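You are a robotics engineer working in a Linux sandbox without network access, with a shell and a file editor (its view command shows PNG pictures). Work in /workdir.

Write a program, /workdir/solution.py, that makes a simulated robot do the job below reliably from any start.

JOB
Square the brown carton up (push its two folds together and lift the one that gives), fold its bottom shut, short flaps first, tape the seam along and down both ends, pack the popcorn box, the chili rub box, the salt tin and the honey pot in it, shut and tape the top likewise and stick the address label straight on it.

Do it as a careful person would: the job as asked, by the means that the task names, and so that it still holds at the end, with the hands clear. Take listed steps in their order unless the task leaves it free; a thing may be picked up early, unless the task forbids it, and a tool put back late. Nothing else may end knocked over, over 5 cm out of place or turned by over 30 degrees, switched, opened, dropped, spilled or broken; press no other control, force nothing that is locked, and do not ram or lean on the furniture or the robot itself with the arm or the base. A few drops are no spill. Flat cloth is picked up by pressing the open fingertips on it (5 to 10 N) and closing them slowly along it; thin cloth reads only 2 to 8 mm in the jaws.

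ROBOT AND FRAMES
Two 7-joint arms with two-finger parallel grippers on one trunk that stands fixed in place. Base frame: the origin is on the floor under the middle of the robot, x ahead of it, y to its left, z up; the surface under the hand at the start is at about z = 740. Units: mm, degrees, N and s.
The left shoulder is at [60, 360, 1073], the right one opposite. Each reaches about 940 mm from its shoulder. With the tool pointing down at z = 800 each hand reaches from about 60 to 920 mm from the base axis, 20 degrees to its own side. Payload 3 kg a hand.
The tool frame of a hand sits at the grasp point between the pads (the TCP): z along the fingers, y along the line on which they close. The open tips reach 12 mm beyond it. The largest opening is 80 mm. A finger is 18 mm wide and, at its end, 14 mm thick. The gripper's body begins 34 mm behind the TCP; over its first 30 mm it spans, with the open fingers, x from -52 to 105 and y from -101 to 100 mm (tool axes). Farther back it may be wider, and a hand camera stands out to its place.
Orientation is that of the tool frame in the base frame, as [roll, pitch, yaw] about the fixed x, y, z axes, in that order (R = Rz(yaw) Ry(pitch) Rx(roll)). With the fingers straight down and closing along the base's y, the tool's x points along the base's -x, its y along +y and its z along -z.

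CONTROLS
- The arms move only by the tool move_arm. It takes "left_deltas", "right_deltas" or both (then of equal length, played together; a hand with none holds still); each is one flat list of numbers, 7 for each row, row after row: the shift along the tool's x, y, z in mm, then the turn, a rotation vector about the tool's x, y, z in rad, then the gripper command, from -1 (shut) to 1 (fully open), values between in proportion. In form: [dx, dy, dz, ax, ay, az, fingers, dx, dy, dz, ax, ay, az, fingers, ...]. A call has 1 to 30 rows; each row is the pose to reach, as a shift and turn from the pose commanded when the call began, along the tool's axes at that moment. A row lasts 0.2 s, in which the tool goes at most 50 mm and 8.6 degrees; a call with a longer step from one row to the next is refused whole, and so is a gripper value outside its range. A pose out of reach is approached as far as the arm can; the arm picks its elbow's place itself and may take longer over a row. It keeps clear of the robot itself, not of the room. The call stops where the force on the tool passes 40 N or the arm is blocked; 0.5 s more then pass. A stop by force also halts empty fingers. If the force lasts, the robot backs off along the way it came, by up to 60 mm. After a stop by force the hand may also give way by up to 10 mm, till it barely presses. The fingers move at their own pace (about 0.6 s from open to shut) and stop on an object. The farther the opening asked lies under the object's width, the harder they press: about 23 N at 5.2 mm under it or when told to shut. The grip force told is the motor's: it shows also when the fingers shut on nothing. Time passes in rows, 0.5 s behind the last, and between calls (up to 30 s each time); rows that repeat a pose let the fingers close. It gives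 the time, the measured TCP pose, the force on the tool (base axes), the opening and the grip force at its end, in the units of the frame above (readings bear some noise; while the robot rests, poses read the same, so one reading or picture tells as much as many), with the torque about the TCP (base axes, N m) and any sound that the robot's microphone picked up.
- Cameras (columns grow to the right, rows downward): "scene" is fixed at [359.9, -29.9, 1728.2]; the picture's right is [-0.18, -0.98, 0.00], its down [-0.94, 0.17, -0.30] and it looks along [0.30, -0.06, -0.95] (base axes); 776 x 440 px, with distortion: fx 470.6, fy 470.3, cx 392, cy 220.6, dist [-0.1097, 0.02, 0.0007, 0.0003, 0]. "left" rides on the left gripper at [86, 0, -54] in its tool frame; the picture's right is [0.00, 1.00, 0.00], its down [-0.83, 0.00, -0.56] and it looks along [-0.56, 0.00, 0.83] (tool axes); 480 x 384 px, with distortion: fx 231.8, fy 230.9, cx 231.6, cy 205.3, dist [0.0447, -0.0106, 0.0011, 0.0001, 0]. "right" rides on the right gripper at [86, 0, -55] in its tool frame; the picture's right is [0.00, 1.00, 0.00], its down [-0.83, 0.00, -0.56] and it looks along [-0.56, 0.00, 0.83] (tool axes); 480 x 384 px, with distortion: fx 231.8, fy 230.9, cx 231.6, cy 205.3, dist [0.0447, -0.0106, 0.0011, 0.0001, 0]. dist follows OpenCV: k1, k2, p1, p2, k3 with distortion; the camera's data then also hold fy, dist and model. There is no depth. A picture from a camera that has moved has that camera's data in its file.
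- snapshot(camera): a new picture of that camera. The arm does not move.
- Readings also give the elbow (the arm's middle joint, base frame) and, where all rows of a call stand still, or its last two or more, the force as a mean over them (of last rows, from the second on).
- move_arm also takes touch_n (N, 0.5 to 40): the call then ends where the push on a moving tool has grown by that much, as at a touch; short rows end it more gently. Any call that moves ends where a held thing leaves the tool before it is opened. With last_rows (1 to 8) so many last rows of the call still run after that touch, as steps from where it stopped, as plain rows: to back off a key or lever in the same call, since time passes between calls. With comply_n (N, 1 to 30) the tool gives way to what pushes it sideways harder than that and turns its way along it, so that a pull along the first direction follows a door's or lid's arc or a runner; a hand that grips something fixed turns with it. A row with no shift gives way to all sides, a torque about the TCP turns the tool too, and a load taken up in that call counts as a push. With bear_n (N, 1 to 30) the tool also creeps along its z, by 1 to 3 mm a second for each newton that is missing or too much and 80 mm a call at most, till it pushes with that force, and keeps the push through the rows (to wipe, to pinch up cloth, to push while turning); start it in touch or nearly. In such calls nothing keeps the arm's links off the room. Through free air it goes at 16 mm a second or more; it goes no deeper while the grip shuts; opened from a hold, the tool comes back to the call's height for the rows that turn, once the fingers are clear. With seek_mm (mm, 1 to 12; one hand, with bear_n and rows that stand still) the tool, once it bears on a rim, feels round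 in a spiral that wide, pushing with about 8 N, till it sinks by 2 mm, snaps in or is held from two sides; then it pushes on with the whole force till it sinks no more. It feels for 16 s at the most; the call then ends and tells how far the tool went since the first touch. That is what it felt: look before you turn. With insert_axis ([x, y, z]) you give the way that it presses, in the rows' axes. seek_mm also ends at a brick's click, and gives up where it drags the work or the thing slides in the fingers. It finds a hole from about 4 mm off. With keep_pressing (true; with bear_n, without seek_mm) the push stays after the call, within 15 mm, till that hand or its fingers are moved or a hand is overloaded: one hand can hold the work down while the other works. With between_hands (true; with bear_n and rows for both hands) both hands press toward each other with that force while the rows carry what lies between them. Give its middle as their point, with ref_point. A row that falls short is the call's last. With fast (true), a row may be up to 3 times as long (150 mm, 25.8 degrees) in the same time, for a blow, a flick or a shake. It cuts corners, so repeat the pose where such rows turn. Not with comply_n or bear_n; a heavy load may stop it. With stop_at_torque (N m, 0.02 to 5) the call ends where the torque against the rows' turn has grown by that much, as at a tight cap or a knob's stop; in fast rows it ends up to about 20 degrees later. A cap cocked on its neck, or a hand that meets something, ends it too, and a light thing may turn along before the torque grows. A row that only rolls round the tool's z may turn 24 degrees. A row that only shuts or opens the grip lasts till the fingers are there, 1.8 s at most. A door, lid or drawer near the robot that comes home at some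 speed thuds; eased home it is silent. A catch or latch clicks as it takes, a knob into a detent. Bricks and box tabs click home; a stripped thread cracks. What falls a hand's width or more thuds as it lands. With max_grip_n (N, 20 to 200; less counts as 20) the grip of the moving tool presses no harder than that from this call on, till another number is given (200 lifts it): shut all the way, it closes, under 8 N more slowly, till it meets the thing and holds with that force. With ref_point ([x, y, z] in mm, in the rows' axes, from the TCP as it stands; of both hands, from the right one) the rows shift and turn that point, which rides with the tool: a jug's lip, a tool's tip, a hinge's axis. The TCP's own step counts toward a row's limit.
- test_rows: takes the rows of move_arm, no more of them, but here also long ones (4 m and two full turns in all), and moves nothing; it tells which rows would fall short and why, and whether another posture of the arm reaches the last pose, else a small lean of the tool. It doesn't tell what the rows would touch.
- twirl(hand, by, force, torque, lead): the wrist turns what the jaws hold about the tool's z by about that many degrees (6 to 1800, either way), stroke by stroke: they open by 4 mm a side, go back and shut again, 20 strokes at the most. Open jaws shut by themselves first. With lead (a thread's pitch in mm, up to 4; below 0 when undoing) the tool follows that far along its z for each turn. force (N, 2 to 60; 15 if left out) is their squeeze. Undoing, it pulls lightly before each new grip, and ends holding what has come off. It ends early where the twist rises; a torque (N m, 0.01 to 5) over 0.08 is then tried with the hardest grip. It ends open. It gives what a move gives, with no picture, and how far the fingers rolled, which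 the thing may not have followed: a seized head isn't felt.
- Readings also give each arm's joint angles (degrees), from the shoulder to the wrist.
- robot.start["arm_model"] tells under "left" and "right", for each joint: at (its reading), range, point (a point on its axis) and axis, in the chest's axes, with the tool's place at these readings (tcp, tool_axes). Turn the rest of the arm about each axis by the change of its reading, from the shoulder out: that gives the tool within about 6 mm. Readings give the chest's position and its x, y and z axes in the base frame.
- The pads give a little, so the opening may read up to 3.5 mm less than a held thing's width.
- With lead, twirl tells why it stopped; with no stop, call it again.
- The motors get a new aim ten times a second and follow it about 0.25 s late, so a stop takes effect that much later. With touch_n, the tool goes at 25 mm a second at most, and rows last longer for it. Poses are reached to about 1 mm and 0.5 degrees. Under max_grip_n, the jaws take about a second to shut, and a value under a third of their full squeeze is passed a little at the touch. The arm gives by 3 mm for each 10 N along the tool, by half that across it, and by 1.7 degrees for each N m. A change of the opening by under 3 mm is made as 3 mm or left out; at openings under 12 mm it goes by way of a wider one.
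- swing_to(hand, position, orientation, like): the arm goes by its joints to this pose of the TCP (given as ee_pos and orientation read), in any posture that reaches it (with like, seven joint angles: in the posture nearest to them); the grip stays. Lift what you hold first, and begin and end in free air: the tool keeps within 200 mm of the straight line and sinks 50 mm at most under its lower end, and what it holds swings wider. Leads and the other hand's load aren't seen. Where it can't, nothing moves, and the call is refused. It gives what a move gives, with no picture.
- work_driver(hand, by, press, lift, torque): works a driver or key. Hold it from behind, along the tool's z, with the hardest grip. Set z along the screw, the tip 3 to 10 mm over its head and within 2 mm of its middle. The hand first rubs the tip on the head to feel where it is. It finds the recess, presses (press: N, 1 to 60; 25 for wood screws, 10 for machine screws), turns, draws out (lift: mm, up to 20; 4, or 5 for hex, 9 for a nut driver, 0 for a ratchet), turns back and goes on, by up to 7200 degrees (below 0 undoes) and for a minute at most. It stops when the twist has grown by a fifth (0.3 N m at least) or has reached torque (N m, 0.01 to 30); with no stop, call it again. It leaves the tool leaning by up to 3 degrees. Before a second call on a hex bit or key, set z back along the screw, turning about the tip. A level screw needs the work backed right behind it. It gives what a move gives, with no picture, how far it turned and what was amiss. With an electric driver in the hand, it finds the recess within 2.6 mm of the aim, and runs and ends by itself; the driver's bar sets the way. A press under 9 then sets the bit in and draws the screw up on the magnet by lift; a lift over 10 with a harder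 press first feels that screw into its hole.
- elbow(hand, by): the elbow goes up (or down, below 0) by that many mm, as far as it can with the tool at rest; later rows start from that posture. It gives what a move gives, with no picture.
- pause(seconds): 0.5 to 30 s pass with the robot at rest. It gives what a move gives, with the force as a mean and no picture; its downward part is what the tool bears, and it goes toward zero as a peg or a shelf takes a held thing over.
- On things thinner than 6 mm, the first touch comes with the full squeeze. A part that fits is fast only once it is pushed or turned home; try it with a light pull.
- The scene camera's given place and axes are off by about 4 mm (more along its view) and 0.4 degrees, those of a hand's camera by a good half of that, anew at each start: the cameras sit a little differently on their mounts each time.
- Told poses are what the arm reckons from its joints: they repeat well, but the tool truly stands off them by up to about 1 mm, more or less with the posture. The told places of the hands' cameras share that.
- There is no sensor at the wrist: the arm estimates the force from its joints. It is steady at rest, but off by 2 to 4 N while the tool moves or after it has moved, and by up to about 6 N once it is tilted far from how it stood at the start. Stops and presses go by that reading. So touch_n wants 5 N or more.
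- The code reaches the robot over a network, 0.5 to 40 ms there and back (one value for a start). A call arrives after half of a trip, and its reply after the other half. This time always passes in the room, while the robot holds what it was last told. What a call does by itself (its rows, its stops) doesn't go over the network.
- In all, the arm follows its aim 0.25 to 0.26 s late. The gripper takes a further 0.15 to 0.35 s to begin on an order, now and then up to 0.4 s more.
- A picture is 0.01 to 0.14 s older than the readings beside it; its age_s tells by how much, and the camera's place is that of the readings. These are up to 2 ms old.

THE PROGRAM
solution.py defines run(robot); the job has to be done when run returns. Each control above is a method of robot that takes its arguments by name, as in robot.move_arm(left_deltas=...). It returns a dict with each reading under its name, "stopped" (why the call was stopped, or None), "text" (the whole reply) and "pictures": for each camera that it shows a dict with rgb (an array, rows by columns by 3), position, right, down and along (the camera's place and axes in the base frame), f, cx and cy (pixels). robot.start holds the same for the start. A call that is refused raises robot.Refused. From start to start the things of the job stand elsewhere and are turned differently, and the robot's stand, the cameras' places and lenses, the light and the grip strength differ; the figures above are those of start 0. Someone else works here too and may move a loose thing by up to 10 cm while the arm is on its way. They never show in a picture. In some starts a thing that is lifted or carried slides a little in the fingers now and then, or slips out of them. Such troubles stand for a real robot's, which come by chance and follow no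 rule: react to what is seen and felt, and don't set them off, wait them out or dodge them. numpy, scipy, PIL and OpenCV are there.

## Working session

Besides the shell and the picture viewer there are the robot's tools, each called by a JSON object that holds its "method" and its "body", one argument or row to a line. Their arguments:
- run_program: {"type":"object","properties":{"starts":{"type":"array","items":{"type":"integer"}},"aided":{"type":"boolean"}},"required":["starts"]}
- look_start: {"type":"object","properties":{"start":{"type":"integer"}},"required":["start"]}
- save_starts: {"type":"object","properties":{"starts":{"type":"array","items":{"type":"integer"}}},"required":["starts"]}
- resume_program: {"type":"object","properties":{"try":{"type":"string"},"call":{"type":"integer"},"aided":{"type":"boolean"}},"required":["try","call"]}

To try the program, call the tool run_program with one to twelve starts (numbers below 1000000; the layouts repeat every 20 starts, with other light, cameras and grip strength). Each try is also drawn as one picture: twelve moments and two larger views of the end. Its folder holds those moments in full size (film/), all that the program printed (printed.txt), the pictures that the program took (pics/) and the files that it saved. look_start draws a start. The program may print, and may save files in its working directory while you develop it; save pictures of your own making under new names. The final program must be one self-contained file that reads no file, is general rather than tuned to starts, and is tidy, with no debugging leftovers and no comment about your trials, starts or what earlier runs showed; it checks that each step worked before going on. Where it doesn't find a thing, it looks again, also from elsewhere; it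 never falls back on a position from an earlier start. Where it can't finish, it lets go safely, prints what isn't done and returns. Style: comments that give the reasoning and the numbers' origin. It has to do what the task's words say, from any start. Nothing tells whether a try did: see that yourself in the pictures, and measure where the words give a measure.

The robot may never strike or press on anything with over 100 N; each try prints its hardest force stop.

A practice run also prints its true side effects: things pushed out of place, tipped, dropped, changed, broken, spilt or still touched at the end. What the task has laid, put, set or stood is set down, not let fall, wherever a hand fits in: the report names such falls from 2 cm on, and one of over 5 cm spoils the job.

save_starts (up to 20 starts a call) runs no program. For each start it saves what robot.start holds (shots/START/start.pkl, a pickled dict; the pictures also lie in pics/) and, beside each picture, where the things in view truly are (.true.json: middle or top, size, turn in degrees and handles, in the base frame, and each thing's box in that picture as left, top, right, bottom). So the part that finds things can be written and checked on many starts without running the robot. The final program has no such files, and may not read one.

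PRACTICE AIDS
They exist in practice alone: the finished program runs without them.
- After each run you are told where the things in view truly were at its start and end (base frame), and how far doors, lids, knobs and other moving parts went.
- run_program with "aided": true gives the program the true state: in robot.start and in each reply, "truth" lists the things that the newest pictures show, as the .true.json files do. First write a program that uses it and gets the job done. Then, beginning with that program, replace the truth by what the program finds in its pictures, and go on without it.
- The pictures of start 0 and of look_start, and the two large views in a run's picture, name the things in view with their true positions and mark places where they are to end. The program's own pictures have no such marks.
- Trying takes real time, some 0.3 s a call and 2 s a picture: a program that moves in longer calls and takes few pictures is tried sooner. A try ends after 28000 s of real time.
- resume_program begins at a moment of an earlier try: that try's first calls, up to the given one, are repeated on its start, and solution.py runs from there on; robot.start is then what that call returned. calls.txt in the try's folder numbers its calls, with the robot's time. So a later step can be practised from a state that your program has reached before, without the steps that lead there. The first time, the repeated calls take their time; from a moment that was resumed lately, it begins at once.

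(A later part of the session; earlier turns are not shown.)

```bash
cd /workdir && cat x10.py && for s in 136 139; do echo == $s; grep -E "TROUBLE|GIVE UP|good|RESULT|drop" runs/089_start$s/log.txt | cut -c1-220 | head -70; done
```

```text
TRACE=()
def experiment(robot):
    import dev
    j=Job(robot); a=j.arms; x=robot.start['right_ee_pos']; seed=int(abs(x[0]*10+x[1]*7)); rng=np.random.default_rng(seed)
    j.watch(np.array([640.,-200,800])); res=[]
    for n,name in enumerate(PACKING):
        home=None; drops=(2,2,4,4)[n]
        for drop in range(drops+1):
            for attempt in range(5):
                try:
                    lying=j.see_good(name); check(lying,'not seen'); good=j.take_good(name,lying); break
                except Trouble as t:
                    dev.log('TROUBLE',name,drop,t); j.let_go(); j.watch(np.array([640.,-200,800]))
                    if 'not seen' in str(t): attempt=9; break
            else: attempt=9
            if drop: res.append(f'{name[0]}{attempt}')
            if attempt==9: dev.log('GIVE UP',name,drop); break
            home=home or j.good_held['left']; j.good_held=None
            try:
                if drop==drops:
                    at=point(((530,-235),(530,-170),(600,-235),(600,-170))[n],0); A=reaching(-35,20)
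                    a.go({'left':(at+955*Z,A)}); a.go({'left':(at+815*Z,A)},step=20); a.go({'left':(at+770*Z,A)},step=3,touch_n=6); a.grip('left',80); a.go({'left':(at+955*Z,A)})
                else:
                    A=turned(level(rng.uniform(0,360)),rng.uniform(0,8))@home[1]; p=point(home[0][:2]+rng.uniform(-10,10,2),850)
                    a.go({'left':(point(p,990),A)},{'left':(p,A)}); r=rng.integers(0,4)
                    a.call('move_arm',left_deltas=[float(v) for k in range(6) for v in(*A.T@(Z*25*(k+1)),0,0,0,-1 if k<r else min(1,(good.width+10)/40-1))]); a.settle(); a.opening['left']=80; a.wait(3); dev.log('drop',name,drop)
            except Trouble as t: dev.log('SETUP',t); j.let_go(); j.watch(np.array([640.,-200,800]))
    print(' '.join(res))
== 136
[8] d2 good popcorn box ((712,35.3),-6.5,752,38) ERR (3,1.3,-0.5) s[0.96, 0.89, 0.85, 0.66]
[10] d3 good popcorn box ((711.3,35.1),-6,752,38) ERR (2.3,1.1,-0) s[0.98, 0.73, 0.77, 0.83]
drop popcorn box 0
[20] d5 good popcorn box ((707.6,39.7),-7.1,752,38) ERR (1.6,1.7,-0.1) s[1.0, 0.89, 0.85, 0.6]
[22] d6 good popcorn box ((707.8,39.5),-6.5,752,38) ERR (1.8,1.5,0.5) s[1.0, 0.85, 0.78, 0.84]
drop popcorn box 1
[32] d8 good popcorn box ((721.8,32.5),-6.4,752,38) ERR (1.8,1.5,0.6) s[0.92, 0.8, 0.75, 0.73]
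[34] d9 good popcorn box ((722.5,32.5),-6.3,752,38) ERR (2.5,1.5,0.7) s[0.97, 0.82, 0.82, 0.8]
   [36] take_good:1310 STOP row 5 (left hand): changed by as much as was asked  
TROUBLE popcorn box 2 the fingers have met something at the popcorn box
[51] d10 good popcorn box ((743.9,52.5),-7.5,752,38) ERR (1.9,0.5,-0.5) s[1.0, 0.94, 0.8, 0.75]
[53] d11 good popcorn box ((743.5,53.2),-7.2,752,38) ERR (1.5,1.2,-0.2) s[1.0, 0.79, 0.73, 0.77]
   [55] take_good:1310 STOP row 7 (left hand): changed by as much as was asked  
TROUBLE popcorn box 2 the fingers have met something at the popcorn box
[69] d12 good popcorn box ((743.6,52.9),-7.6,752,38) ERR (1.6,0.9,-0.6) s[1.0, 0.93, 0.82, 0.72]
[71] d13 good popcorn box ((743.5,53),-7.5,752,38) ERR (1.5,1,-0.5) s[1.0, 0.81, 0.77, 0.81]
   [73] take_good:1310 STOP row 7 (left hand): changed by as much as was asked  
TROUBLE popcorn box 2 the fingers have met something at the popcorn box
[87] d14 good popcorn box ((743.9,52.7),-7.6,752,38) ERR (1.9,0.7,-0.6) s[1.0, 0.91, 0.81, 0.75]
[89] d15 good popcorn box ((743.2,53.1),-7.3,752,38) ERR (1.2,1.1,-0.3) s[0.99, 0.83, 0.73, 0.8]
   [91] take_good:1310 STOP row 7 (left hand): changed by as much as was asked  
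TROUBLE popcorn box 2 the fingers have met something at the popcorn box
[106] d16 good popcorn box ((743.8,52.7),-7.6,752,38) ERR (1.8,0.7,-0.6) s[1.0, 0.95, 0.84, 0.74]
[108] d17 good popcorn box ((743.6,53.3),-6.9,752,38) ERR (1.6,1.3,0.1) s[1.0, 0.84, 0.75, 0.81]
   [110] take_good:1310 STOP row 7 (left hand): changed by as much as was asked  
TROUBLE popcorn box 2 the fingers have met something at the popcorn box
GIVE UP popcorn box 2
[124] d18 good chili rub box ((724.6,139.8),-3.7,752,32) ERR (2.6,0.8,1.3) s[0.93, 0.85, 0.81, 0.87]
[126] d19 good chili rub box ((724.1,139.8),-4.7,752,32) ERR (2.1,0.8,0.3) s[0.97, 0.71, 0.73, 0.81]
   [128] take_good:1310 STOP row 5 (left hand): changed by as much as was asked  
TROUBLE chili rub box 0 the fingers have met something at the chili rub box
[143] d20 good chili rub box ((723.2,139.5),-5.1,752,32) ERR (1.2,0.5,-0.1) s[0.86, 0.81, 0.8, 0.84]
[145] d21 good chili rub box ((723.6,139.9),-5,752,32) ERR (1.6,0.9,0) s[0.95, 0.73, 0.66, 0.86]
   [147] take_good:1310 STOP row 5 (left hand): changed by as much as was asked  
TROUBLE chili rub box 0 the fingers have met something at the chili rub box
[162] d22 good chili rub box ((724.6,139.4),-4.4,752,32) ERR (2.6,0.4,0.6) s[0.92, 0.78, 0.75, 0.82]
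[164] d23 good chili rub box ((724.1,140.1),-4.3,752,32) ERR (2.1,1.1,0.7) s[0.96, 0.65, 0.66, 0.83]
   [166] take_good:1310 STOP row 5 (left hand): changed by as much as was asked  
TROUBLE chili rub box 0 the fingers have met something at the chili rub box
[180] d24 good chili rub box ((722.8,139.7),-4.8,752,32) ERR (0.8,0.7,0.2) s[0.83, 0.83, 0.8, 0.75]
[182] d25 good chili rub box ((724.3,139.7),-4.8,752,32) ERR (2.3,0.7,0.2) s[0.96, 0.7, 0.62, 0.82]
   [184] take_good:1310 STOP row 5 (left hand): changed by as much as was asked  
TROUBLE chili rub box 0 the fingers have met something at the chili rub box
[198] d26 good chili rub box ((722.9,139.4),-5.5,752,32) ERR (0.9,0.4,-0.5) s[0.84, 0.78, 0.78, 0.82]
[200] d27 good chili rub box ((723.8,139.8),-4.9,752,32) ERR (1.8,0.8,0.1) s[0.96, 0.71, 0.72, 0.87]
   [202] take_good:1310 STOP row 5 (left hand): changed by as much as was asked  
TROUBLE chili rub box 0 the fingers have met something at the chili rub box
GIVE UP chili rub box 0
[217] d28 good salt tin ((806.6,27.6),0,752,40) ERR (1.6,1.6,6) s[0.98, 0.87, 0.71, 0.64]
[219] d29 good salt tin ((806.1,27.5),0,752,40) ERR (1.1,1.5,6) s[0.98, 0.7, 0.65, 0.63]
   [224] take_good:1317 STOP row 6 (left hand): the held thing left the tool  
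TROUBLE salt tin 0 stopped in row 6 (left hand): the held thing left the tool; the commanded pose is now the measured one
[238] d31 good salt tin ((808.2,13.8),0,752,40) ERR (1.2,0.8,13) s[0.98, 0.98, 0.65, 0.63]
[240] d32 good salt tin ((808.3,14),0,752,40) ERR (1.3,1,13) s[0.99, 0.69, 0.66, 0.68]
drop salt tin 0
[250] d34 good salt tin ((806.6,3.6),0,752,40) ERR (1.6,1.6,13) s[0.93, 0.94, 0.67, 0.67]
[252] d35 good salt tin ((806.8,3.3),0,752,40) ERR (1.8,1.3,13) s[0.98, 0.7, 0.66, 0.65]
drop salt tin 1
[262] d37 good salt tin ((802.8,-0.4),0,752,40) ERR (1.8,1.6,12) s[0.93, 0.93, 0.64, 0.63]
[264] d38 good salt tin ((802.8,-0.4),0,752,40) ERR (1.8,1.6,12) s[0.98, 0.73, 0.66, 0.67]
drop salt tin 2
[274] d40 good salt tin ((814.6,14),0,752,40) ERR (0.6,1,11) s[0.98, 0.98, 0.65, 0.67]
[276] d41 good salt tin ((814.9,14.1),0,752,40) ERR (0.9,1.1,11) s[0.99, 0.55, 0.68, 0.61]
drop salt tin 3
[286] d43 good salt tin ((803.9,12.5),0,752,40) ERR (0.9,1.5,12) s[0.95, 0.95, 0.72, 0.68]
[288] d44 good salt tin ((803.7,12.4),0,752,40) ERR (0.7,1.4,12) s[0.97, 0.68, 0.64, 0.67]
[301] d46 good honey pot ((817,125),0,752,46) ERR (1,0,6) s[1.0, 1.0, 0.87, 0.88]
[303] d47 good honey pot ((818.2,125.9),0,752,46) ERR (2.2,0.9,6) s[0.99, 0.72, 0.62, 0.55]
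   [308] take_good:1317 STOP row 5 (left hand): the held thing left the tool  
TROUBLE honey pot 0 stopped in row 5 (left hand): the held thing left the tool; the commanded pose is now the measured one
== 139
[8] d2 good popcorn box ((707.5,31.9),-6.3,752,38) ERR (2.5,1.9,-0.3) s[0.92, 0.67, 0.86, 0.7]
[10] d3 good popcorn box ((705.5,31.9),-6.7,752,38) ERR (0.5,1.9,-0.7) s[0.95, 0.8, 0.78, 0.8]
   [15] take_good:1317 STOP row 5 (left hand): the held thing left the tool  
TROUBLE popcorn box 0 stopped in row 5 (left hand): the held thing left the tool; the commanded pose is now the measured one
[30] d5 good popcorn box ((702.9,33.1),-7.8,752,38) ERR (1.9,1.1,-0.8) s[0.95, 0.75, 0.8, 0.8]
[32] d6 good popcorn box ((703,34.1),-7.1,752,38) ERR (2,2.1,-0.1) s[0.98, 0.71, 0.73, 0.78]
drop popcorn box 0
[42] d8 good popcorn box ((712.5,31.3),-6.4,752,38) ERR (0.5,1.3,0.6) s[0.86, 0.79, 0.83, 0.56]
[44] d9 good popcorn box ((712.1,31.9),-6.6,752,38) ERR (0.1,1.9,0.4) s[0.94, 0.86, 0.75, 0.79]
drop popcorn box 1
[54] d11 good popcorn box ((709.7,40.6),-7.1,752,38) ERR (1.7,1.6,-0.1) s[0.98, 0.99, 0.75, 0.79]
[56] d12 good popcorn box ((709,40.7),-8.1,752,38) ERR (1,1.7,-1.1) s[0.98, 0.78, 0.77, 0.83]
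   [61] take_good:1317 STOP row 5 (left hand): the held thing left the tool  
TROUBLE popcorn box 2 stopped in row 5 (left hand): the held thing left the tool; the commanded pose is now the measured one
[75] d14 good popcorn box ((703,50.5),-9.2,752,38) ERR (1,1.5,1.8) s[0.96, 0.74, 0.69, 0.77]
[77] d15 good popcorn box ((702.9,50.6),-10.5,752,38) ERR (0.9,1.6,0.5) s[0.99, 0.73, 0.67, 0.83]
   [79] take_good:1310 STOP row 7 (left hand): changed by as much as was asked  
TROUBLE popcorn box 2 the fingers have met something at the popcorn box
[94] d16 good popcorn box ((702.9,50.5),-9.3,752,38) ERR (0.9,1.5,1.7) s[0.96, 0.79, 0.69, 0.76]
[96] d17 good popcorn box ((702.6,50.4),-10.7,752,38) ERR (0.6,1.4,0.3) s[0.98, 0.75, 0.71, 0.86]
   [98] take_good:1310 STOP row 7 (left hand): changed by as much as was asked  
TROUBLE popcorn box 2 the fingers have met something at the popcorn box
[113] d18 good popcorn box ((702.8,50.9),-9,752,38) ERR (0.8,1.9,2) s[1.0, 0.75, 0.7, 0.8]
[115] d19 good popcorn box ((703,50.5),-10.5,752,38) ERR (1,1.5,0.5) s[1.0, 0.77, 0.76, 0.85]
   [117] take_good:1310 STOP row 7 (left hand): changed by as much as was asked  
TROUBLE popcorn box 2 the fingers have met something at the popcorn box
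[132] d20 good popcorn box ((703.8,49.2),-10.6,752,38) ERR (1.8,0.2,0.4) s[1.0, 0.74, 0.67, 0.7]
[134] d21 good popcorn box ((703.1,50.2),-10.7,752,38) ERR (1.1,1.2,0.3) s[0.99, 0.76, 0.67, 0.82]
   [136] take_good:1310 STOP row 6 (left hand): changed by as much as was asked  
TROUBLE popcorn box 2 the fingers have met something at the popcorn box
GIVE UP popcorn box 2
[150] d22 good chili rub box ((716.9,135.2),-5.5,752,32) ERR (-0.1,0.2,0.5) s[0.82, 0.78, 0.78, 0.82]
[152] d23 good chili rub box ((717.6,136.4),-6.5,752,32) ERR (0.6,1.4,-0.5) s[0.94, 0.75, 0.71, 0.8]
   [154] take_good:1310 STOP row 5 (left hand): changed by as much as was asked  
TROUBLE chili rub box 0 the fingers have met something at the chili rub box
[169] d24 good chili rub box ((712.9,143.9),-8.7,740,32) ERR (-4.1,8.9,-2.7) s[0.65, 0.8, 0.72, 0.76]
[171] d25 good chili rub box ((717.1,136.4),-6.2,752,32) ERR (0.1,1.4,-0.2) s[0.92, 0.69, 0.68, 0.74]
   [173] take_good:1310 STOP row 5 (left hand): changed by as much as was asked  
TROUBLE chili rub box 0 the fingers have met something at the chili rub box
[187] d26 good chili rub box ((717,136.2),-6.7,752,32) ERR (0,1.2,-0.7) s[0.82, 0.82, 0.72, 0.76]
[189] d27 good chili rub box ((717,136),-6.2,752,32) ERR (0,1,-0.2) s[0.93, 0.68, 0.67, 0.79]
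   [191] take_good:1310 STOP row 8 (left hand): changed by as much as was asked  
TROUBLE chili rub box 0 the fingers have met something at the chili rub box
[206] d28 good chili rub box ((717.4,136.3),-5.4,752,32) ERR (0.4,1.3,0.6) s[0.88, 0.8, 0.76, 0.59]
[208] d29 good chili rub box ((717.2,136.3),-5.7,752,32) ERR (0.2,1.3,0.3) s[0.94, 0.74, 0.74, 0.75]
   [210] take_good:1310 STOP row 8 (left hand): changed by as much as was asked  
TROUBLE chili rub box 0 the fingers have met something at the chili rub box
[225] d30 good chili rub box ((717.8,136.5),-5.8,752,32) ERR (0.8,1.5,0.2) s[0.87, 0.77, 0.68, 0.78]
[227] d31 good chili rub box ((717.3,136.3),-5.9,752,32) ERR (0.3,1.3,0.1) s[0.94, 0.7, 0.7, 0.73]
   [229] take_good:1310 STOP row 8 (left hand): changed by as much as was asked  
drop chili rub box 0
[237] d33 good chili rub box ((715.5,139.9),-5.7,752,32) ERR (1.5,0.9,0.3) s[0.93, 0.93, 0.77, 0.84]
[239] d34 good chili rub box ((714.4,140.6),-5.4,752,32) ERR (0.4,1.6,0.6) s[0.93, 0.76, 0.7, 0.75]
drop chili rub box 1
[249] d36 good chili rub box ((717.7,140.3),-5.6,752,32) ERR (2.7,0.3,1.4) s[0.92, 0.8, 0.74, 0.9]
[251] d37 good chili rub box ((718,140.3),-6.3,752,32) ERR (-22,10.3,-0.3) s[0.96, 0.79, 0.65, 0.78]
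   [253] take_good:1310 STOP row 6 (left hand): changed by as much as was asked  
TROUBLE chili rub box 2 the fingers have met something at the chili rub box
[268] d38 good chili rub box ((745.1,129.1),-6,752,32) ERR (1.1,1.1,0) s[0.93, 0.84, 0.67, 0.69]
[270] d39 good chili rub box ((744.1,129.2),-5.7,752,32) ERR (0.1,1.2,0.3) s[0.95, 0.69, 0.62, 0.79]
   [275] take_good:1317 STOP row 4 (left hand): the held thing left the tool  
TROUBLE chili rub box 2 stopped in row 4 (left hand): the held thing left the tool; the commanded pose is now the measured one
[289] d41 good chili rub box ((765.3,128.9),-4.8,752,32) ERR (0.3,2.9,1.2) s[0.98, 0.86, 0.73, 0.97]
[291] d42 good chili rub box ((765.1,128.4),-6.7,752,32) ERR (0.1,2.4,-0.7) s[0.9, 0.73, 0.58, 0.74]
TROUBLE chili rub box 2 the chili rub box is not between the fingers
[309] d44 good chili rub box ((765.1,127.9),-5.6,752,32) ERR (0.1,1.9,0.4) s[1.0, 0.85, 0.75, 0.97]
[311] d45 good chili rub box ((765.6,128.5),-5.7,752,32) ERR (0.6,2.5,0.3) s[0.93, 0.7, 0.67, 0.75]
TROUBLE chili rub box 2 the chili rub box is not between the fingers
[328] d47 good chili rub box ((765.2,127.9),-5.4,752,32) ERR (0.2,1.9,0.6) s[0.96, 0.85, 0.74, 0.98]
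[330] d48 good chili rub box ((766,128.1),-6.3,752,32) ERR (1,2.1,-0.3) s[0.93, 0.7, 0.67, 0.75]
```

```bash
cd /workdir && cat src/a_base.py
```

```text
"""Sets up the brown carton, packs it, tapes it shut and labels it.

The way through the job follows from how the things behave:
- The flat carton opens only when its folds are pushed together while one of them is lifted.
- Creases spring back by 50 to 60 degrees, but creep when they are held. So walls and short flaps
  are bent well past their place and held there, and one hand holds the long flaps down while the
  other one tapes.
- The carton is light and slides easily. It is worked on from two sides at once, and it is moved
  to wherever both arms reach for the next step.

Everything is found by laying a model of its edges on the hand cameras' pictures. The sizes in the
models are measured on the things themselves. Each step checks its result by sight, feel or sound;
after a failure the hands let go, look again and repeat the step. Units: mm, degrees, N and s.
"""
import re
from collections import namedtuple
from contextlib import suppress
from copy import copy
from functools import partial
from itertools import cycle, product

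import cv2
import numpy as np
from scipy.ndimage import map_coordinates
from scipy.spatial.transform import Rotation, Slerp

# ---------------------------------------------------------------------------- geometry
HANDS = ("left", "right")
X, Y, Z = np.eye(3)
TABLE = 740.0  # the surface under the hands, from the job's description


def cs(angle):
    return np.cos(np.radians(angle))


def sn(angle):
    return np.sin(np.radians(angle))


def level(heading):
    """The level unit vector with this heading."""
    return np.array([cs(heading), sn(heading), 0.0])


def point(xy, z):
    return np.array([xy[0], xy[1], z], float)


def unit(v):
    return np.asarray(v, float) / np.linalg.norm(v)


def turned(axis, angle):
    """The matrix of a turn about this axis."""
    return Rotation.from_rotvec(unit(axis) * np.radians(angle)).as_matrix()


def euler(angles):
    """The matrix for a yaw, a pitch and a roll."""
    return Rotation.from_euler("ZYX", angles, degrees=True).as_matrix()


def frame(z, x):
    """Tool axes with the fingers along z and the camera's side as near to x as can be."""
    z = unit(z)
    x = unit(x - z * (x @ z))
    return np.column_stack([x, np.cross(z, x), z])


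def leaning(side, lean):
    """Fingers down, the wrist leaning by `lean` toward `side`, the camera on that side."""
    return frame(-side * sn(lean) - Z * cs(lean), side * cs(lean) - Z * sn(lean))


def reaching(heading, lean):
    """Fingers down and, by `lean`, toward the heading; the camera on that side."""
    return leaning(level(heading), -lean)


def placed(feature, where, axes):
    """The tool pose that brings `feature` (tool frame) to `where`."""
    return where - axes @ np.asarray(feature, float), axes


def sides(left):
    """Each hand with the side that it works from."""
    return (("left", left), ("right", -left))


# Places on the hand. The tips are 12 mm beyond the TCP and a finger is 18 mm wide; the outer edge
# is the one on the camera's side.
TIP = (0, 0, 12)
INNER_EDGE = (-9, 0, 12)
OUTER_EDGE = (9, 0, 12)
DOWN = leaning(-X, 0)


class Trouble(Exception):
    """A step did not go as it should."""


class OutOfReach(Trouble):
    """The hand has gone only as far as the arm can."""


def check(holds, otherwise):
    if not holds:
        raise Trouble(otherwise)


# ---------------------------------------------------------------------------- moving
class Arms:
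    """Moves the hands through poses (position, axes) in the base frame. `aim` is the commanded
    pose, from which the rows of a call count; a hand that presses on something stands off it."""

    def __init__(self, robot):
        self.robot, self.now = robot, robot.start
        self.aim = {hand: self.pose(hand) for hand in HANDS}
        self.opening = {hand: 80.0 for hand in HANDS}
        self.sounds = []

    def pose(self, hand):
        axes = Rotation.from_euler("xyz", self.now[hand + "_orientation"], degrees=True)
        return np.array(self.now[hand + "_ee_pos"], float), axes.as_matrix()

    def force(self, hand):
        return np.array(self.now[hand + "_force"], float)

    def width(self, hand):
        return self.now[hand + "_width"]

    def joints(self, hand):
        return np.array(self.now[hand + "_joint angles"], float)

    def go(self, *stations, step=45, turn=8, rows=1, jaws=None, **options):
        """Straight lines through stations ({hand: pose}), by at most `step` mm and `turn` degrees
        a row (the robot allows 50 and 8.6) and in at least `rows` rows to each. Returns whether a
        touch that was asked for ended the move."""
        self.opening.update(jaws or {})
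        paths = {hand: [] for station in stations for hand in station}
        at = {hand: self.aim[hand] for hand in paths}
        for station in stations:
            count = rows
            for hand, (p, axes) in station.items():
                angle = np.degrees(Rotation.from_matrix(at[hand][1].T @ axes).magnitude())
                need = max(np.linalg.norm(p - at[hand][0]) / step, angle / turn)
                count = max(count, int(np.ceil(need)))
            for hand, (p0, axes0) in at.items():
                p1, axes1 = at[hand] = station.get(hand, at[hand])
                between = Slerp([0, 1], Rotation.from_matrix([axes0, axes1]))
                paths[hand] += [(p0 + (p1 - p0) * k, between(k).as_matrix())
                                for k in np.linspace(0, 1, count + 1)[1:]]
        total = len(next(iter(paths.values())))
        return any(self.play({hand: path[first:first + 30] for hand, path in paths.items()}, options)
                   for first in range(0, total, 30))

    def call(self, control, **arguments):
        """Keeps the readings of the reply, and the words for what the microphone picked up."""
        try:
            self.now = getattr(self.robot, control)(**arguments)
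        except self.robot.Refused as refusal:
            raise Trouble(f"{control} was refused: {refusal}") from None
        self.sounds += re.findall(r"\w+", " ".join(re.findall("heard:(.*)", self.now["text"])))

    def play(self, paths, options):
        """One call of move_arm. Any stop but a touch that was asked for is Trouble."""
        deltas = {}
        for hand, path in paths.items():
            p0, axes0 = self.aim[hand]
            deltas[hand + "_deltas"] = [
                float(value) for p, axes in path
                for value in (*axes0.T @ (p - p0), *Rotation.from_matrix(axes0.T @ axes).as_rotvec(),
                              self.opening[hand] / 40 - 1)]
        self.call("move_arm", **deltas, **options)
        stopped = self.now["stopped"]
        if not stopped and "out of reach" not in self.now["text"]:
            self.aim.update({hand: path[-1] for hand, path in paths.items()})
            return False
        self.settle()
        if not stopped:
            raise OutOfReach("a pose is out of reach")
        check("as much as was asked" in stopped, stopped)
        return True

    def settle(self):
        """After a stop the robot's aim is where it stands, no longer where it was sent."""
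        self.aim = {hand: self.pose(hand) for hand in HANDS}

    def shift(self, **by):
        self.go({hand: (self.aim[hand][0] + d, self.aim[hand][1]) for hand, d in by.items()}, step=30)

    def grip(self, hand, opening):
        """Returns the width that the jaws come to. Five rows cover their delay and their travel."""
        self.go({hand: self.aim[hand]}, rows=5, jaws={hand: opening})
        return self.width(hand)

    def wait(self, seconds):
        self.call("pause", seconds=seconds)

    def swing(self, hand, pose, like):
        """Goes to the pose by the joints, ending in the posture nearest to `like`."""
        orientation = Rotation.from_matrix(pose[1]).as_euler("xyz", degrees=True)
        self.call("swing_to", hand=hand, position=pose[0].tolist(), orientation=orientation.tolist(),
                  like=[float(angle) for angle in like])
        self.aim[hand] = pose
        if self.now["stopped"]:
            self.settle()
            raise Trouble("the swing was stopped: " + self.now["stopped"])

    def feel(self, station, depths, push, enough):
        """Goes on through station(depth) till push() has grown by `enough` since the first
        depth, which is to be in free air. Returns that depth, or None if nothing resisted.
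        Unlike a stop by touch_n, this leaves the push on, also that of the other hand."""
        self.go(station(depths[0]), step=6)
        free = push()
        for depth in depths[1:]:
            self.go(station(depth), step=3)
            if push() - free >= enough:
                return depth
        return None
```

```bash
cd /workdir && cat src/b_see.py
```

```text
# ---------------------------------------------------------------------------- shapes
Thing = namedtuple("Thing", "xy yaw")
# The carton while it lies on a long wall: the middle of the left fold, the heading from there to
# the right fold, and the angle by which the ring of walls has opened (2 when flat, 90 when square).
Sleeve = namedtuple("Sleeve", "fold yaw ring")
Good = namedtuple("Good", "width depth height form colour")
Lying = namedtuple("Lying", "xy yaw floor good")
GOODS = {"popcorn box": Good(72, 50, 38, "box", "yellow"), "chili rub box": Good(72, 46, 32, "box", "red"),
         "salt tin": Good(53, 53, 40, "can", "purple"), "honey pot": Good(49, 49, 46, "can", "yellow")}
BOARD, FEEDER = TABLE + 12, TABLE + 75  # the tops of the goods' board and of the label's feeder
ROLL = np.array([74.5, 29.0, 0.0])  # the middle of the gun's roll (radius 54), from where its handle is gripped
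# The ways in which the gun comes to rest, as its pitch, its roll and the height of that middle: on its
# side, upside down, and on the rim of its roll, anywhere from tail down to head down.
GUN_RESTS = [(0, 0, TABLE + 29), (-3, 177, TABLE + 29)] + [(pitch, -90, TABLE + 53) for pitch in (-21, 2, 25, 48)]
CARD = 3.5  # the card's thickness; the walls are 220 and 150 long and 106 high, the flaps 76 wide


class Box(namedtuple("Box", "centre heading skew short_flaps long_flaps bottom_up")):
    """The standing carton, heading along its seam. The angles of its upper flaps, (far, near) and
    (left, right), are 0 upright, 90 shut and below 0 when they hang out."""

    @property
    def rim(self):
        """The height of the long flaps' creases. Bottom up, the carton stands on its top flaps."""
        return TABLE + 106 + (76.5 if self.bottom_up else 1.5)

    def is_at(self, centre, heading, slack=1):
        return np.linalg.norm(self.centre - centre) < 12 * slack and abs(self.heading - heading) < 4 * slack

    def gap(self, xy, overhang=0):
        """How far xy lies outside the walls, or outside long flaps that hang out by `overhang`."""
        local = point(xy - self.centre, 0) @ turned(Z, self.heading)
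        return np.linalg.norm(np.maximum(abs(local[:2]) - (110, 75 + overhang), 0))


class Shape(namedtuple("Shape", "points runs swell panels paint")):
    """An outline in short pieces (middle, run, and half the sheet's thickness along its normal),
    the panels that may hide it (corner and two sides), and points that bear the thing's colour."""

    def join(self, *others):
        return Shape(*map(np.concatenate, zip(self, *others)))

    def painted(self, points):
        return self._replace(paint=np.array(points, float))

    def moved(self, axes, origin):
        panels = self.panels @ axes.T
        panels[:, 0] += origin
        return Shape(self.points @ axes.T + origin, self.runs @ axes.T, self.swell @ axes.T, panels,
                     self.paint @ axes.T + origin)


def grid(xs, ys, zs):
    return np.array(list(product(xs, ys, zs)), float)


def sheets(panels, thickness=0.01, pieces=10):
    """Flat panels, each with its four edges."""
    panels = np.array(panels, float)
    corner, a, b = panels[:, 0], panels[:, 1], panels[:, 2]
    starts, edges = np.stack([corner, corner + a, corner + a + b, corner + b], 1), np.stack([a, b, -a, -b], 1)
    points = starts[:, :, None] + edges[:, :, None] * ((np.arange(pieces) + 0.5) / pieces)[:, None]
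    normal = np.cross(a, b)
    swell = normal * thickness / 2 / np.linalg.norm(normal, axis=1, keepdims=True)
    return Shape(points.reshape(-1, 3), np.repeat(edges.reshape(-1, 3), pieces, 0) / pieces,
                 np.repeat(swell, 4 * pieces, 0), panels, np.zeros((0, 3)))


def line(corners, pieces=1):
    """An edge through the corners that hides nothing."""
    corners = np.array(corners, float)
    runs = np.diff(corners, axis=0) / pieces
    points = (corners[:-1, None] + runs[:, None] * (np.arange(pieces) + 0.5)[:, None]).reshape(-1, 3)
    return Shape(points, np.repeat(runs, pieces, 0), 0 * points + 0.005 * Z, np.zeros((0, 3, 3)), np.zeros((0, 3)))


def circle(radius, step=10):
    return np.array([level(angle) for angle in range(0, 361, step)]) * radius


def sleeve_shape(ring):
    """Origin at the left fold, x along the wall that lies on the table. The flaps stand straight
    out; the short ones are hinged a card's thickness nearer, and 2 mm slots part them all."""
    short, long = 150 * (X * cs(ring) + Z * sn(ring)), 220 * X
    panels, corner = [], point((0, 0), TABLE + 3.5)
    for side, end in ((short, 126), (long, 129.5), (-short, 126), (-long, 129.5)):
        along = unit(side)
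        middle = corner + np.cross(along, Y) * CARD / 2
        panels.append((middle - 53 * Y, side, 106 * Y))
        panels += [(middle + 2 * along + 53 * y, side - 4 * along, (end - 53) * y) for y in (Y, -Y)]
        corner = corner + side
    return sheets(panels, CARD)


def box_shape(rim, skew, left, right, far, near):
    """Origin under the middle, x along the long walls; `skew` is how far it is out of square."""
    short, long = 150 * level(90 + skew), 220 * X
    panels, corner = [], point(-(short + long) / 2, TABLE)
    for side, angle, hinge in zip((long, short, -long, -short), (right, far, left, near), (rim, rim - CARD) * 2):
        along = unit(side)
        inward = np.cross(Z, along)
        middle = corner - inward * CARD / 2
        panels.append((middle, side, Z * (hinge - TABLE)))
        panels.append((point(middle, hinge) + 2 * along, side - 4 * along, 76 * (Z * cs(angle) + inward * sn(angle))))
        corner = corner + side
    return sheets(panels, CARD)


def gun_shape():
    """The tape gun lying on its side: the red handle's top, the red hub and the roll round it.
    Origin at the place to grip, which is as near to the roll as the fingers fit; x toward the head."""
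    hub = point(ROLL, 795)
    handle = sheets([((-113, -10.3, 783), 128 * X, 20.6 * Y)]).painted(grid((-95, -50, -5), (-7, 0, 7), [783]))
    return handle.join(line(hub + circle(37)).painted(hub + circle(26, 40)), line(hub + circle(54)))


def fallen_gun_shape():
    """The gun from any side, about its handle's axis: the handle, the frame's plate, the hub, and
    both rims of roll and roller. Panels within the plate and the roll hide what lies behind them."""
    corner, a, b, c = np.array([-113, -10.3, -13]), 128 * X, 20.6 * Y, 26 * Z
    handle = sheets([(corner, a, b), (corner + c, a, b), (corner, a, c), (corner + b, a, c)], pieces=4)
    plate = [point(xy, -28) for xy in ((0, -14), (140, -28), (180, -39), (185, -31), (106, 41), (0, 41), (0, -14))]
    rims = [line(middle + z * Z + circle(radius, step)) for z in (-23, 25)
            for middle, radius, step in ((ROLL, 54, 15), (np.array([180.5, -32.5, 0]), 12, 45))]
    inside = sheets([(ROLL - 53 * level(k) - 23 * Z, 106 * level(k), 48 * Z) for k in (0, 45, 90, 135)]
                    + [(plate[5], 106 * X, -58 * Y), (plate[4], -60 * X, (72, -65, 0))], pieces=0)
    return handle.join(line(plate, 6), *rims, line(ROLL + 25 * Z + circle(37, 20)), inside).painted(
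        grid((-105, -75, -45, -15), (-4, 4), [0]))


def good_shape(good, floor):
    """y along its width, where the jaws are to close. A "roll" is a can on its side."""
    half = np.array([good.depth, good.width, good.height]) / 2
    middle = Z * (floor + half[2])
    if good.form == "can":
        lid = middle + Z * half[2]
        return line(lid + circle(half[0])).painted(lid + circle(0.8 * half[0], 30))
    a, b, up = np.diag(2 * half)
    if good.form == "roll":
        arc = circle(half[0])[:19, [0, 2, 1]]
        ends = [line(middle + side * b / 2 + arc) for side in (1, -1)]
        paint = middle + grid((-0.8, 0, 0.8), (-0.8, 0, 0.8), [0]) * half
        return sheets([(middle - (a + b) / 2, a, b)]).join(*ends).painted(paint)
    foot = middle - half
    walls = sheets([(foot, a, up), (foot + b, a, up), (foot, b, up), (foot + a, b, up)], pieces=4)
    paint = middle + grid((-1, 1), (-1, -0.4, 0.4, 1), (-1, 1)) * (half - 3)  # the print is in the middle
    return sheets([(foot + up, a, b)]).join(walls).painted(paint)


def tipped(good):
    """The good lying on its side."""
    if good.form == "box":
        return good._replace(depth=good.height, height=good.depth)
    return good._replace(width=good.height, height=good.width, form="roll")


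def label_shape(height):
    return sheets([((-57, -38, height), 114 * X, 76 * Y)]).painted(grid((-48, 0, 48), (-32, 0, 32), [height]))


def pads_shape():
    """The black pads of the open fingers as the hand's own camera sees them, in the tool frame."""
    left, right = (line([(7.4, y * 40.5, 10.6), (7.4, y * 50.5, 10.6), (7.4, y * 50.5, -4.7)], 5).join(
        line([(7.4, y * 49.5, -4.7), (-10.2, y * 49.5, -4.7), (-10.2, y * 41, -4.7)], 5)) for y in (1, -1))
    return left.join(right)


# ---------------------------------------------------------------------------- seeing
# Card and table may be equally bright, so edges are sought in brightness and in two colour contrasts:
# a fine one that parts one brown from another, and red against blue. They are mixed from logarithms,
# whose steps do not depend on exposure or colour cast.
TONES = np.array([[1 / 3, 1 / 3, 1 / 3], [3.6, -5, 1.4], [1, 0, -1]], np.float32)
DIRECTIONS = 12
# Hue, its spread and the least saturation of the gun and the chili rub, the popcorn and the honey,
# and the salt tin.
COLOURS = {"red": (4, 13, 0.52), "yellow": (42, 19, 0.66), "purple": (290, 55, 0.25)}


class View:
    """A picture without its distortion, and how clear an edge of each direction is at each pixel."""

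    def __init__(self, picture):
        camera = np.array([[picture["f"], 0, picture["cx"]], [0, picture["fy"], picture["cy"]], [0, 0, 1]])
        rgb, distortion = np.asarray(picture["rgb"], np.float32), np.array(picture["dist"], float)
        self.size = np.array(rgb.shape[1::-1])
        maps = cv2.initUndistortRectifyMap(camera, distortion, None, camera, self.size, cv2.CV_32FC1)
        rgb = cv2.remap(rgb, *maps, cv2.INTER_LINEAR, borderMode=cv2.BORDER_REPLICATE)
        self.eye = np.array(picture["position"], float)
        self.lens = camera @ np.array([picture[axis] for axis in ("right", "down", "along")])
        logs = cv2.GaussianBlur(np.log(rgb + 16), (0, 0), 0.8)
        tones, self.redness = logs @ TONES.T, logs[..., 0] - logs[..., 1]
        slope_x, slope_y = (cv2.Sobel(tones, -1, *order) / 8 for order in ((1, 0), (0, 1)))
        column, row = np.meshgrid(np.arange(-5, 6), np.arange(-5, 6))
        edges = []
        for angle in np.arange(DIRECTIONS) * 180 / DIRECTIONS:
            # Averaging along the edge quiets grain and print. Steps saturate from 6 % a pixel on, so
            # that a faint edge of card counts beside a bold one, and only what stands out is kept.
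            c, s = float(cs(angle)), float(sn(angle))
            stroke = np.exp(-((column * c + row * s) / 4.5) ** 2 - ((row * c - column * s) / 0.6) ** 2)
            step = cv2.filter2D(slope_y * c - slope_x * s, -1, stroke / stroke.sum())
            step = np.sqrt(np.einsum("ijk,ijk->ij", step, step))
            step = step / (step + 0.06)
            edges.append(step - cv2.blur(step, (13, 13)))
        self.edges = np.array(edges)
        self.edges[:, (0, -1)] = self.edges[:, :, (0, -1)] = 0
        self.wide_edges = np.array([cv2.dilate(edge, np.ones((3, 3))) for edge in self.edges])
        hue, saturation, value = cv2.split(cv2.cvtColor(cv2.GaussianBlur(rgb, (0, 0), 1.2) / 255, cv2.COLOR_RGB2HSV))
        self.masks = {colour: (abs((hue - middle + 180) % 360 - 180) < spread) & (saturation > least) & (value > 0.1)
                      for colour, (middle, spread, least) in COLOURS.items()}
        self.masks["white"] = (saturation < 0.25) & (value > 0.45)

    def in_frame(self, origin, axes):
        """The same view, taking points of another frame."""
        view = copy(self)
        view.eye, view.lens = (self.eye - origin) @ axes, self.lens @ axes
        return view

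    def pixels(self, points):
        ray = (points - self.eye) @ self.lens.T
        return ray[..., :2] / np.maximum(ray[..., 2:], 1)

    def index(self, pixels):
        column, row = np.moveaxis(np.clip(np.rint(pixels), 0, self.size - 1).astype(int), -1, 0)
        return row, column

    def holds(self, points):
        pixels = self.pixels(points)
        return ((pixels > 0) & (pixels < self.size)).all(-1)

    def shows(self, colour, points):
        return self.masks[colour][self.index(self.pixels(points))]

    def shows_tape(self, points, across):
        """The tape is 48 wide and, in light or shade, 10 to 20 % redder than the card beside it."""
        here, left, right = (self.redness[self.index(self.pixels(points + across * aside))] for aside in (0, 48, -48))
        return np.mean(here - (left + right) / 2 > 0.05) > 0.75

    def outline(self, shape):
        """The pieces in sight: their numbers, their offset to the sheet's contour, their run in pixels."""
        normal = np.cross(shape.panels[:, 1], shape.panels[:, 2])
        normal /= np.linalg.norm(normal, axis=1, keepdims=True)
        to_panel = np.linalg.inv(np.stack([shape.panels[:, 1], shape.panels[:, 2], normal], 1))
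        local = (np.vstack([shape.points, self.eye]) - shape.panels[:, :1]) @ to_panel
        there, eye = local[:, :-1], local[:, -1:]
        behind = there[..., 2] * np.sign(eye[..., 2]) < -CARD
        through = there + (eye - there) * (abs(there[..., 2:]) / (abs(there[..., 2:]) + abs(eye[..., 2:]) + 1e-9))
        seen = np.flatnonzero(~(behind & (abs(through[..., :2] - 0.5) < 0.51).all(-1)).any(0))
        # Of the two faces of a thick sheet, the one that bounds it in the picture gives the edge.
        points, runs, swell = shape.points[seen], shape.runs[seen], shape.swell[seen]
        sight = points - self.eye
        side = -np.sign(np.sum(sight * swell, 1) * np.sum(sight * np.cross(runs, swell), 1))
        return seen, swell * side[:, None], self.pixels(points + runs / 2) - self.pixels(points - runs / 2)


def direction(runs):
    return np.rint(np.arctan2(runs[:, 1], runs[:, 0]) / np.pi * DIRECTIONS).astype(int) % DIRECTIONS


def shared_lengths(pixels, runs):
    """The pieces' lengths in the picture. Those within a pixel or two of one line, like the edges
    of a flap that is seen edge on, share its length."""
    lengths = np.linalg.norm(runs, axis=1, keepdims=True) + 1e-9
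    along = runs / lengths
    ahead, aside = (axis @ pixels.T - np.sum(axis * pixels, 1, keepdims=True)
                    for axis in (along, along[:, ::-1] * (-1, 1)))
    half = abs(along @ runs.T) / 2
    overlap = np.maximum(np.minimum(ahead + half, lengths / 2) - np.maximum(ahead - half, -lengths / 2), 0)
    return lengths[:, 0] / np.maximum(1, np.sum(overlap / lengths * np.clip(1.5 - abs(aside) / 2, 0, 1), 1))


class Fit:
    """Lays shape(values) on the edges of some views. The first two values are x and y."""

    def __init__(self, views, shape, colour=None):
        self.views, self.shape, self.colour = views, shape, colour

    def paint(self, shape, shifts=np.zeros((1, 1, 3))):
        """For each shift, the share of the painted points that show the colour."""
        return np.mean([view.shows(self.colour, shape.paint + shifts).mean(1) for view in self.views], axis=0)

    def score(self, values, shifts=np.zeros((1, 1, 3))):
        """For each shift, the outline's length weighted by how clear its edges are. Pieces on no
        edge (under 0.07) count against it."""
        shape, total, length = self.shape(values), np.zeros(len(shifts)), 0
        paint = self.paint(shape, shifts) if self.colour else total.copy()
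        hopeful = paint >= paint.max() / 2
        for view in self.views:
            seen, swell, runs = view.outline(shape)
            lengths = shared_lengths(view.pixels(shape.points[seen] + swell), runs)
            row, column = view.index(view.pixels(shape.points[seen] + swell + shifts[hopeful]))
            total[hopeful] += (view.wide_edges[direction(runs), row, column] - 0.07) @ lengths
            length += lengths.sum()
        return np.where(hopeful, total + 0.3 * paint * length, -np.inf)

    def search(self, values, number, choices, reach=0, step=1):
        """The best of the choices for one of the values, each tried on a grid of places."""
        offsets = np.arange(-reach, reach + step / 2, step)
        shifts = np.stack(np.meshgrid(offsets, offsets, [0]), -1).reshape(-1, 1, 3)
        tries = np.tile(values, (len(choices), 1))
        tries[:, number] = choices
        scores = np.array([self.score(each, shifts) for each in tries])
        best, shift = np.unravel_index(scores.argmax(), scores.shape)
        tries[best, :2] += shifts[shift, 0, :2]
        return tries[best]

    def place(self, values, reach, step, turn, turn_step):
        """The best place and yaw (the third value) on a grid round the given ones."""
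        return self.search(values, 2, values[2] + np.arange(-turn, turn + 1, turn_step), reach, step)

    def refine(self, values, reaches=(4, 3, 2, 2)):
        """Gauss-Newton steps toward the nearest clear edges within so many pixels. Returns the
        values and the support: the share of the outline that lies on an edge."""
        for reach in reaches:
            shape, nudged = self.shape(values), [self.shape(values + d) for d in np.eye(len(values)) * 0.5]
            offsets = np.arange(-reach, reach + 0.1, 0.25)
            normal, gain, found, whole = 0.02 * np.eye(len(values)), 0, 0, 1e-9
            for view in self.views:
                seen, swell, runs = view.outline(shape)
                lengths = np.linalg.norm(runs, axis=1) + 1e-9
                across = runs[:, ::-1] * (-1, 1) / lengths[:, None]
                pixels = view.pixels(shape.points[seen] + swell)
                column, row = np.moveaxis(pixels[:, None] + offsets[:, None] * across[:, None], -1, 0)
                clear = map_coordinates(view.edges, (direction(runs)[:, None] + 0 * row, row, column), order=1)
                gap = offsets[(clear - 0.04 * (offsets / reach) ** 2).argmax(1)]
                on_edge = (clear.max(1) > 0.08) & (abs(gap) < reach)
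                weight = lengths * on_edge * np.minimum(clear.max(1), 0.25) / (1 + (2 * gap / reach) ** 2)
                moves = np.array([view.pixels(each.points[seen] + swell) - pixels for each in nudged])
                slopes = 2 * np.sum(moves * across, 2)
                normal += (slopes * weight) @ slopes.T
                gain += (slopes * weight) @ gap
                found += lengths @ on_edge
                whole += lengths @ view.holds(shape.points[seen] + swell)
            values = values + np.linalg.solve(normal, gain)
        return values, found / whole


def lying(model):
    """shape(values) for a model on the table: x, y, yaw, and then the model's own values."""
    return lambda values: model(*values[3:]).moved(turned(Z, values[2]), point(values, 0))


class Sight:
    """Finds the things of the job in the hand cameras' pictures, or gives None."""

    def __init__(self, robot, arms):
        self.robot, self.arms = robot, arms
        self.mount_error = {}

    def picture(self, hand):
        return self.robot.snapshot(camera=hand)["pictures"][hand]

    def view(self, hand):
        """A camera sits a few mm off its told place. The first picture with open jaws shows by how
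        much, as the pads' place on the hand is known."""
        view, (tcp, axes) = View(self.picture(hand)), self.arms.pose(hand)
        if hand not in self.mount_error and self.arms.width(hand) > 79:
            fit = Fit([view.in_frame(tcp, axes)], lambda shift: pads_shape().moved(np.eye(3), shift))
            shift, support = fit.refine(fit.place(np.zeros(3), 8, 1, 8, 1))
            if support > 0.9:
                self.mount_error[hand] = shift
        view.eye -= axes @ self.mount_error.get(hand, np.zeros(3))
        return view

    def carton(self, fit, guess, turn, rings, flaps=()):
        """The better of a search near the guess and one 120 mm round it, as far as someone may
        have moved it. The angles are tried one after the other. Many of the carton's edges are
        too faint to see, so a good half of them will do."""
        near, far = fit.place(guess, 16, 4, 9, 3), fit.place(guess, 120, 6, turn, 4)
        fits = []
        for values in [near] + [far] * bool(abs(far - near).max() > 8):
            for reach, step in ((16, 4), (4, 2)):
                values = fit.place(fit.search(values, 3, rings, reach, step), reach, step, step * 2, step / 2)
                for number, angles in enumerate(flaps, 4):
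                    values = fit.search(values, number, angles)
            fits.append(fit.refine(values))
        values, support = max(fits, key=lambda each: fit.score(each[0])[0])
        return values if support > 0.55 else None

    def sleeve(self, views, expected):
        guess = np.array([*expected.fold, expected.yaw, expected.ring], float)
        values = self.carton(Fit(views, lying(sleeve_shape)), guess, 36, range(2, 120, 3))
        return None if values is None else Sleeve(values[:2], *values[2:])

    def box(self, views, expected):
        """Flaps that lie under others, or under tape, are taken to be shut."""
        free = 0 if min(expected.long_flaps) > 80 else 2 if min(expected.long_flaps) > 30 else 4
        shut = (90,) * (4 - free)
        flaps = (*expected.long_flaps, *expected.short_flaps)[:free]
        guess = np.array([*expected.centre, expected.heading, expected.skew, *flaps], float)
        long, short = range(-90, 91, 5), range(-20, 111, 5)
        values = self.carton(Fit(views, lying(lambda *angles: box_shape(expected.rim, *angles, *shut))), guess,
                             20, range(-36, 37, 3), (long, long, short, short)[:free])
        if values is None:
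            return None
        flaps = (*values[4:], *shut)
        return Box(values[:2], values[2], values[3], flaps[2:], flaps[:2], expected.bottom_up)

    def thing(self, views, shape, colour, expected, reach, turn):
        """The best place for a coloured shape, and its merit: 1 if all edges and all the colour are there."""
        fit = Fit(views, lying(lambda: shape), colour)
        values = fit.place(np.array([*expected.xy, expected.yaw], float), reach, 4, turn, 5)
        values, support = fit.refine(fit.place(values, 4, 1, min(turn, 4), 1), (3, 2, 2))
        merit = 0.7 * support + 0.3 * fit.paint(fit.shape(values))[0]
        return Thing(values[:2], values[2] if turn else expected.yaw), merit

    def gun(self, views, expected):
        gun, merit = self.thing(views, gun_shape(), "red", expected, 140, 30)
        return gun if merit > 0.78 else None

    def fallen_gun(self, views, near, least):
        """The gun's origin, and its yaw, pitch and roll. It lies in one of the ways in which it comes
        to rest, or nearly so if it leans on something."""
        shape, found = fallen_gun_shape().moved(np.eye(3), -ROLL), []
        fit = Fit(views, lambda values: shape.moved(euler(values[2:5]), point(values, values[5])), "red")
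        for rest in GUN_RESTS:
            values = fit.place(np.array([*near, 0, *rest]), 260, 5, 180, 5)
            for number in (3, 5, 2):
                values = fit.search(values, number, values[number] + np.arange(-12, 13, 3), 6, 2)
            values, support = fit.refine(values)
            found.append((0.7 * support + 0.3 * fit.paint(fit.shape(values))[0], values))
        merit, values = max(found, key=lambda each: each[0])
        return (point(values, values[5]) - euler(values[2:5]) @ ROLL, values[2:5]) if merit > least else None

    def gun_sag(self):
        """By how many degrees the held gun's head has sunk about the line on which the jaws close.
        The camera looks down on the handle's tail, whose sides it sees as those of a rounded bar."""
        view = self.view("right").in_frame(*self.arms.pose("right"))

        def clearness(sag, shift):
            axes = turned(Y, sag)
            half = 12.9 / np.sqrt(1 - (17.5 / (view.eye @ axes[:, 2])) ** 2)
            tail = np.linspace(45, 90 - 2.2 * sag, 30)
            edges = (view.pixels(grid(tail, [shift + y], [0]) @ axes.T) for y in (half, -half))
            return sum(view.edges[(direction(edge[-1:] - edge[:1]), *view.index(edge))].mean() for edge in edges)

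        return max(product(np.arange(-3, 19, 0.25), np.arange(-1.5, 1.6, 0.25)), key=lambda each: clearness(*each))[0]

    def good(self, views, name, expected, reach):
        """On the board or the table, upright or on its side: the more usual way wins a tie."""
        found = []
        for doubt, good, floor in ((0, GOODS[name], BOARD), (0.03, GOODS[name], TABLE),
                                   (0.05, tipped(GOODS[name]), BOARD), (0.08, tipped(GOODS[name]), TABLE)):
            turn = 0 if good.form == "can" else 90
            thing, merit = self.thing(views, good_shape(good, floor), good.colour, expected, reach, turn)
            found.append((merit - doubt, Lying(*thing, floor, good)))
        merit, best = max(found, key=lambda each: each[0])
        # A sliver at the picture's edge fits anywhere. Card in shade is as yellow as honey, but all round.
        view, top = views[-1], point(best.xy, best.floor + best.good.height)
        sure = view.holds(top + circle(25)).all() and view.shows(best.good.colour, top + circle(50)).mean() < 0.7
        return best if sure and merit > 0.72 else None

    def still_there(self, views, expected):
        """The fingers hide some of it, so it only has to fit there about as well as anywhere near."""
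        shape = good_shape(expected.good, expected.floor)
        here, elsewhere = (self.thing(views, shape, expected.good.colour, expected, reach, 0)[1] for reach in (0, 60))
        return here > max(0.6, elsewhere - 0.07)

    def label(self, views, expected, height):
        label, merit = self.thing(views, label_shape(height), "white", expected, 140, 35)
        return label if merit > 0.78 else None
```

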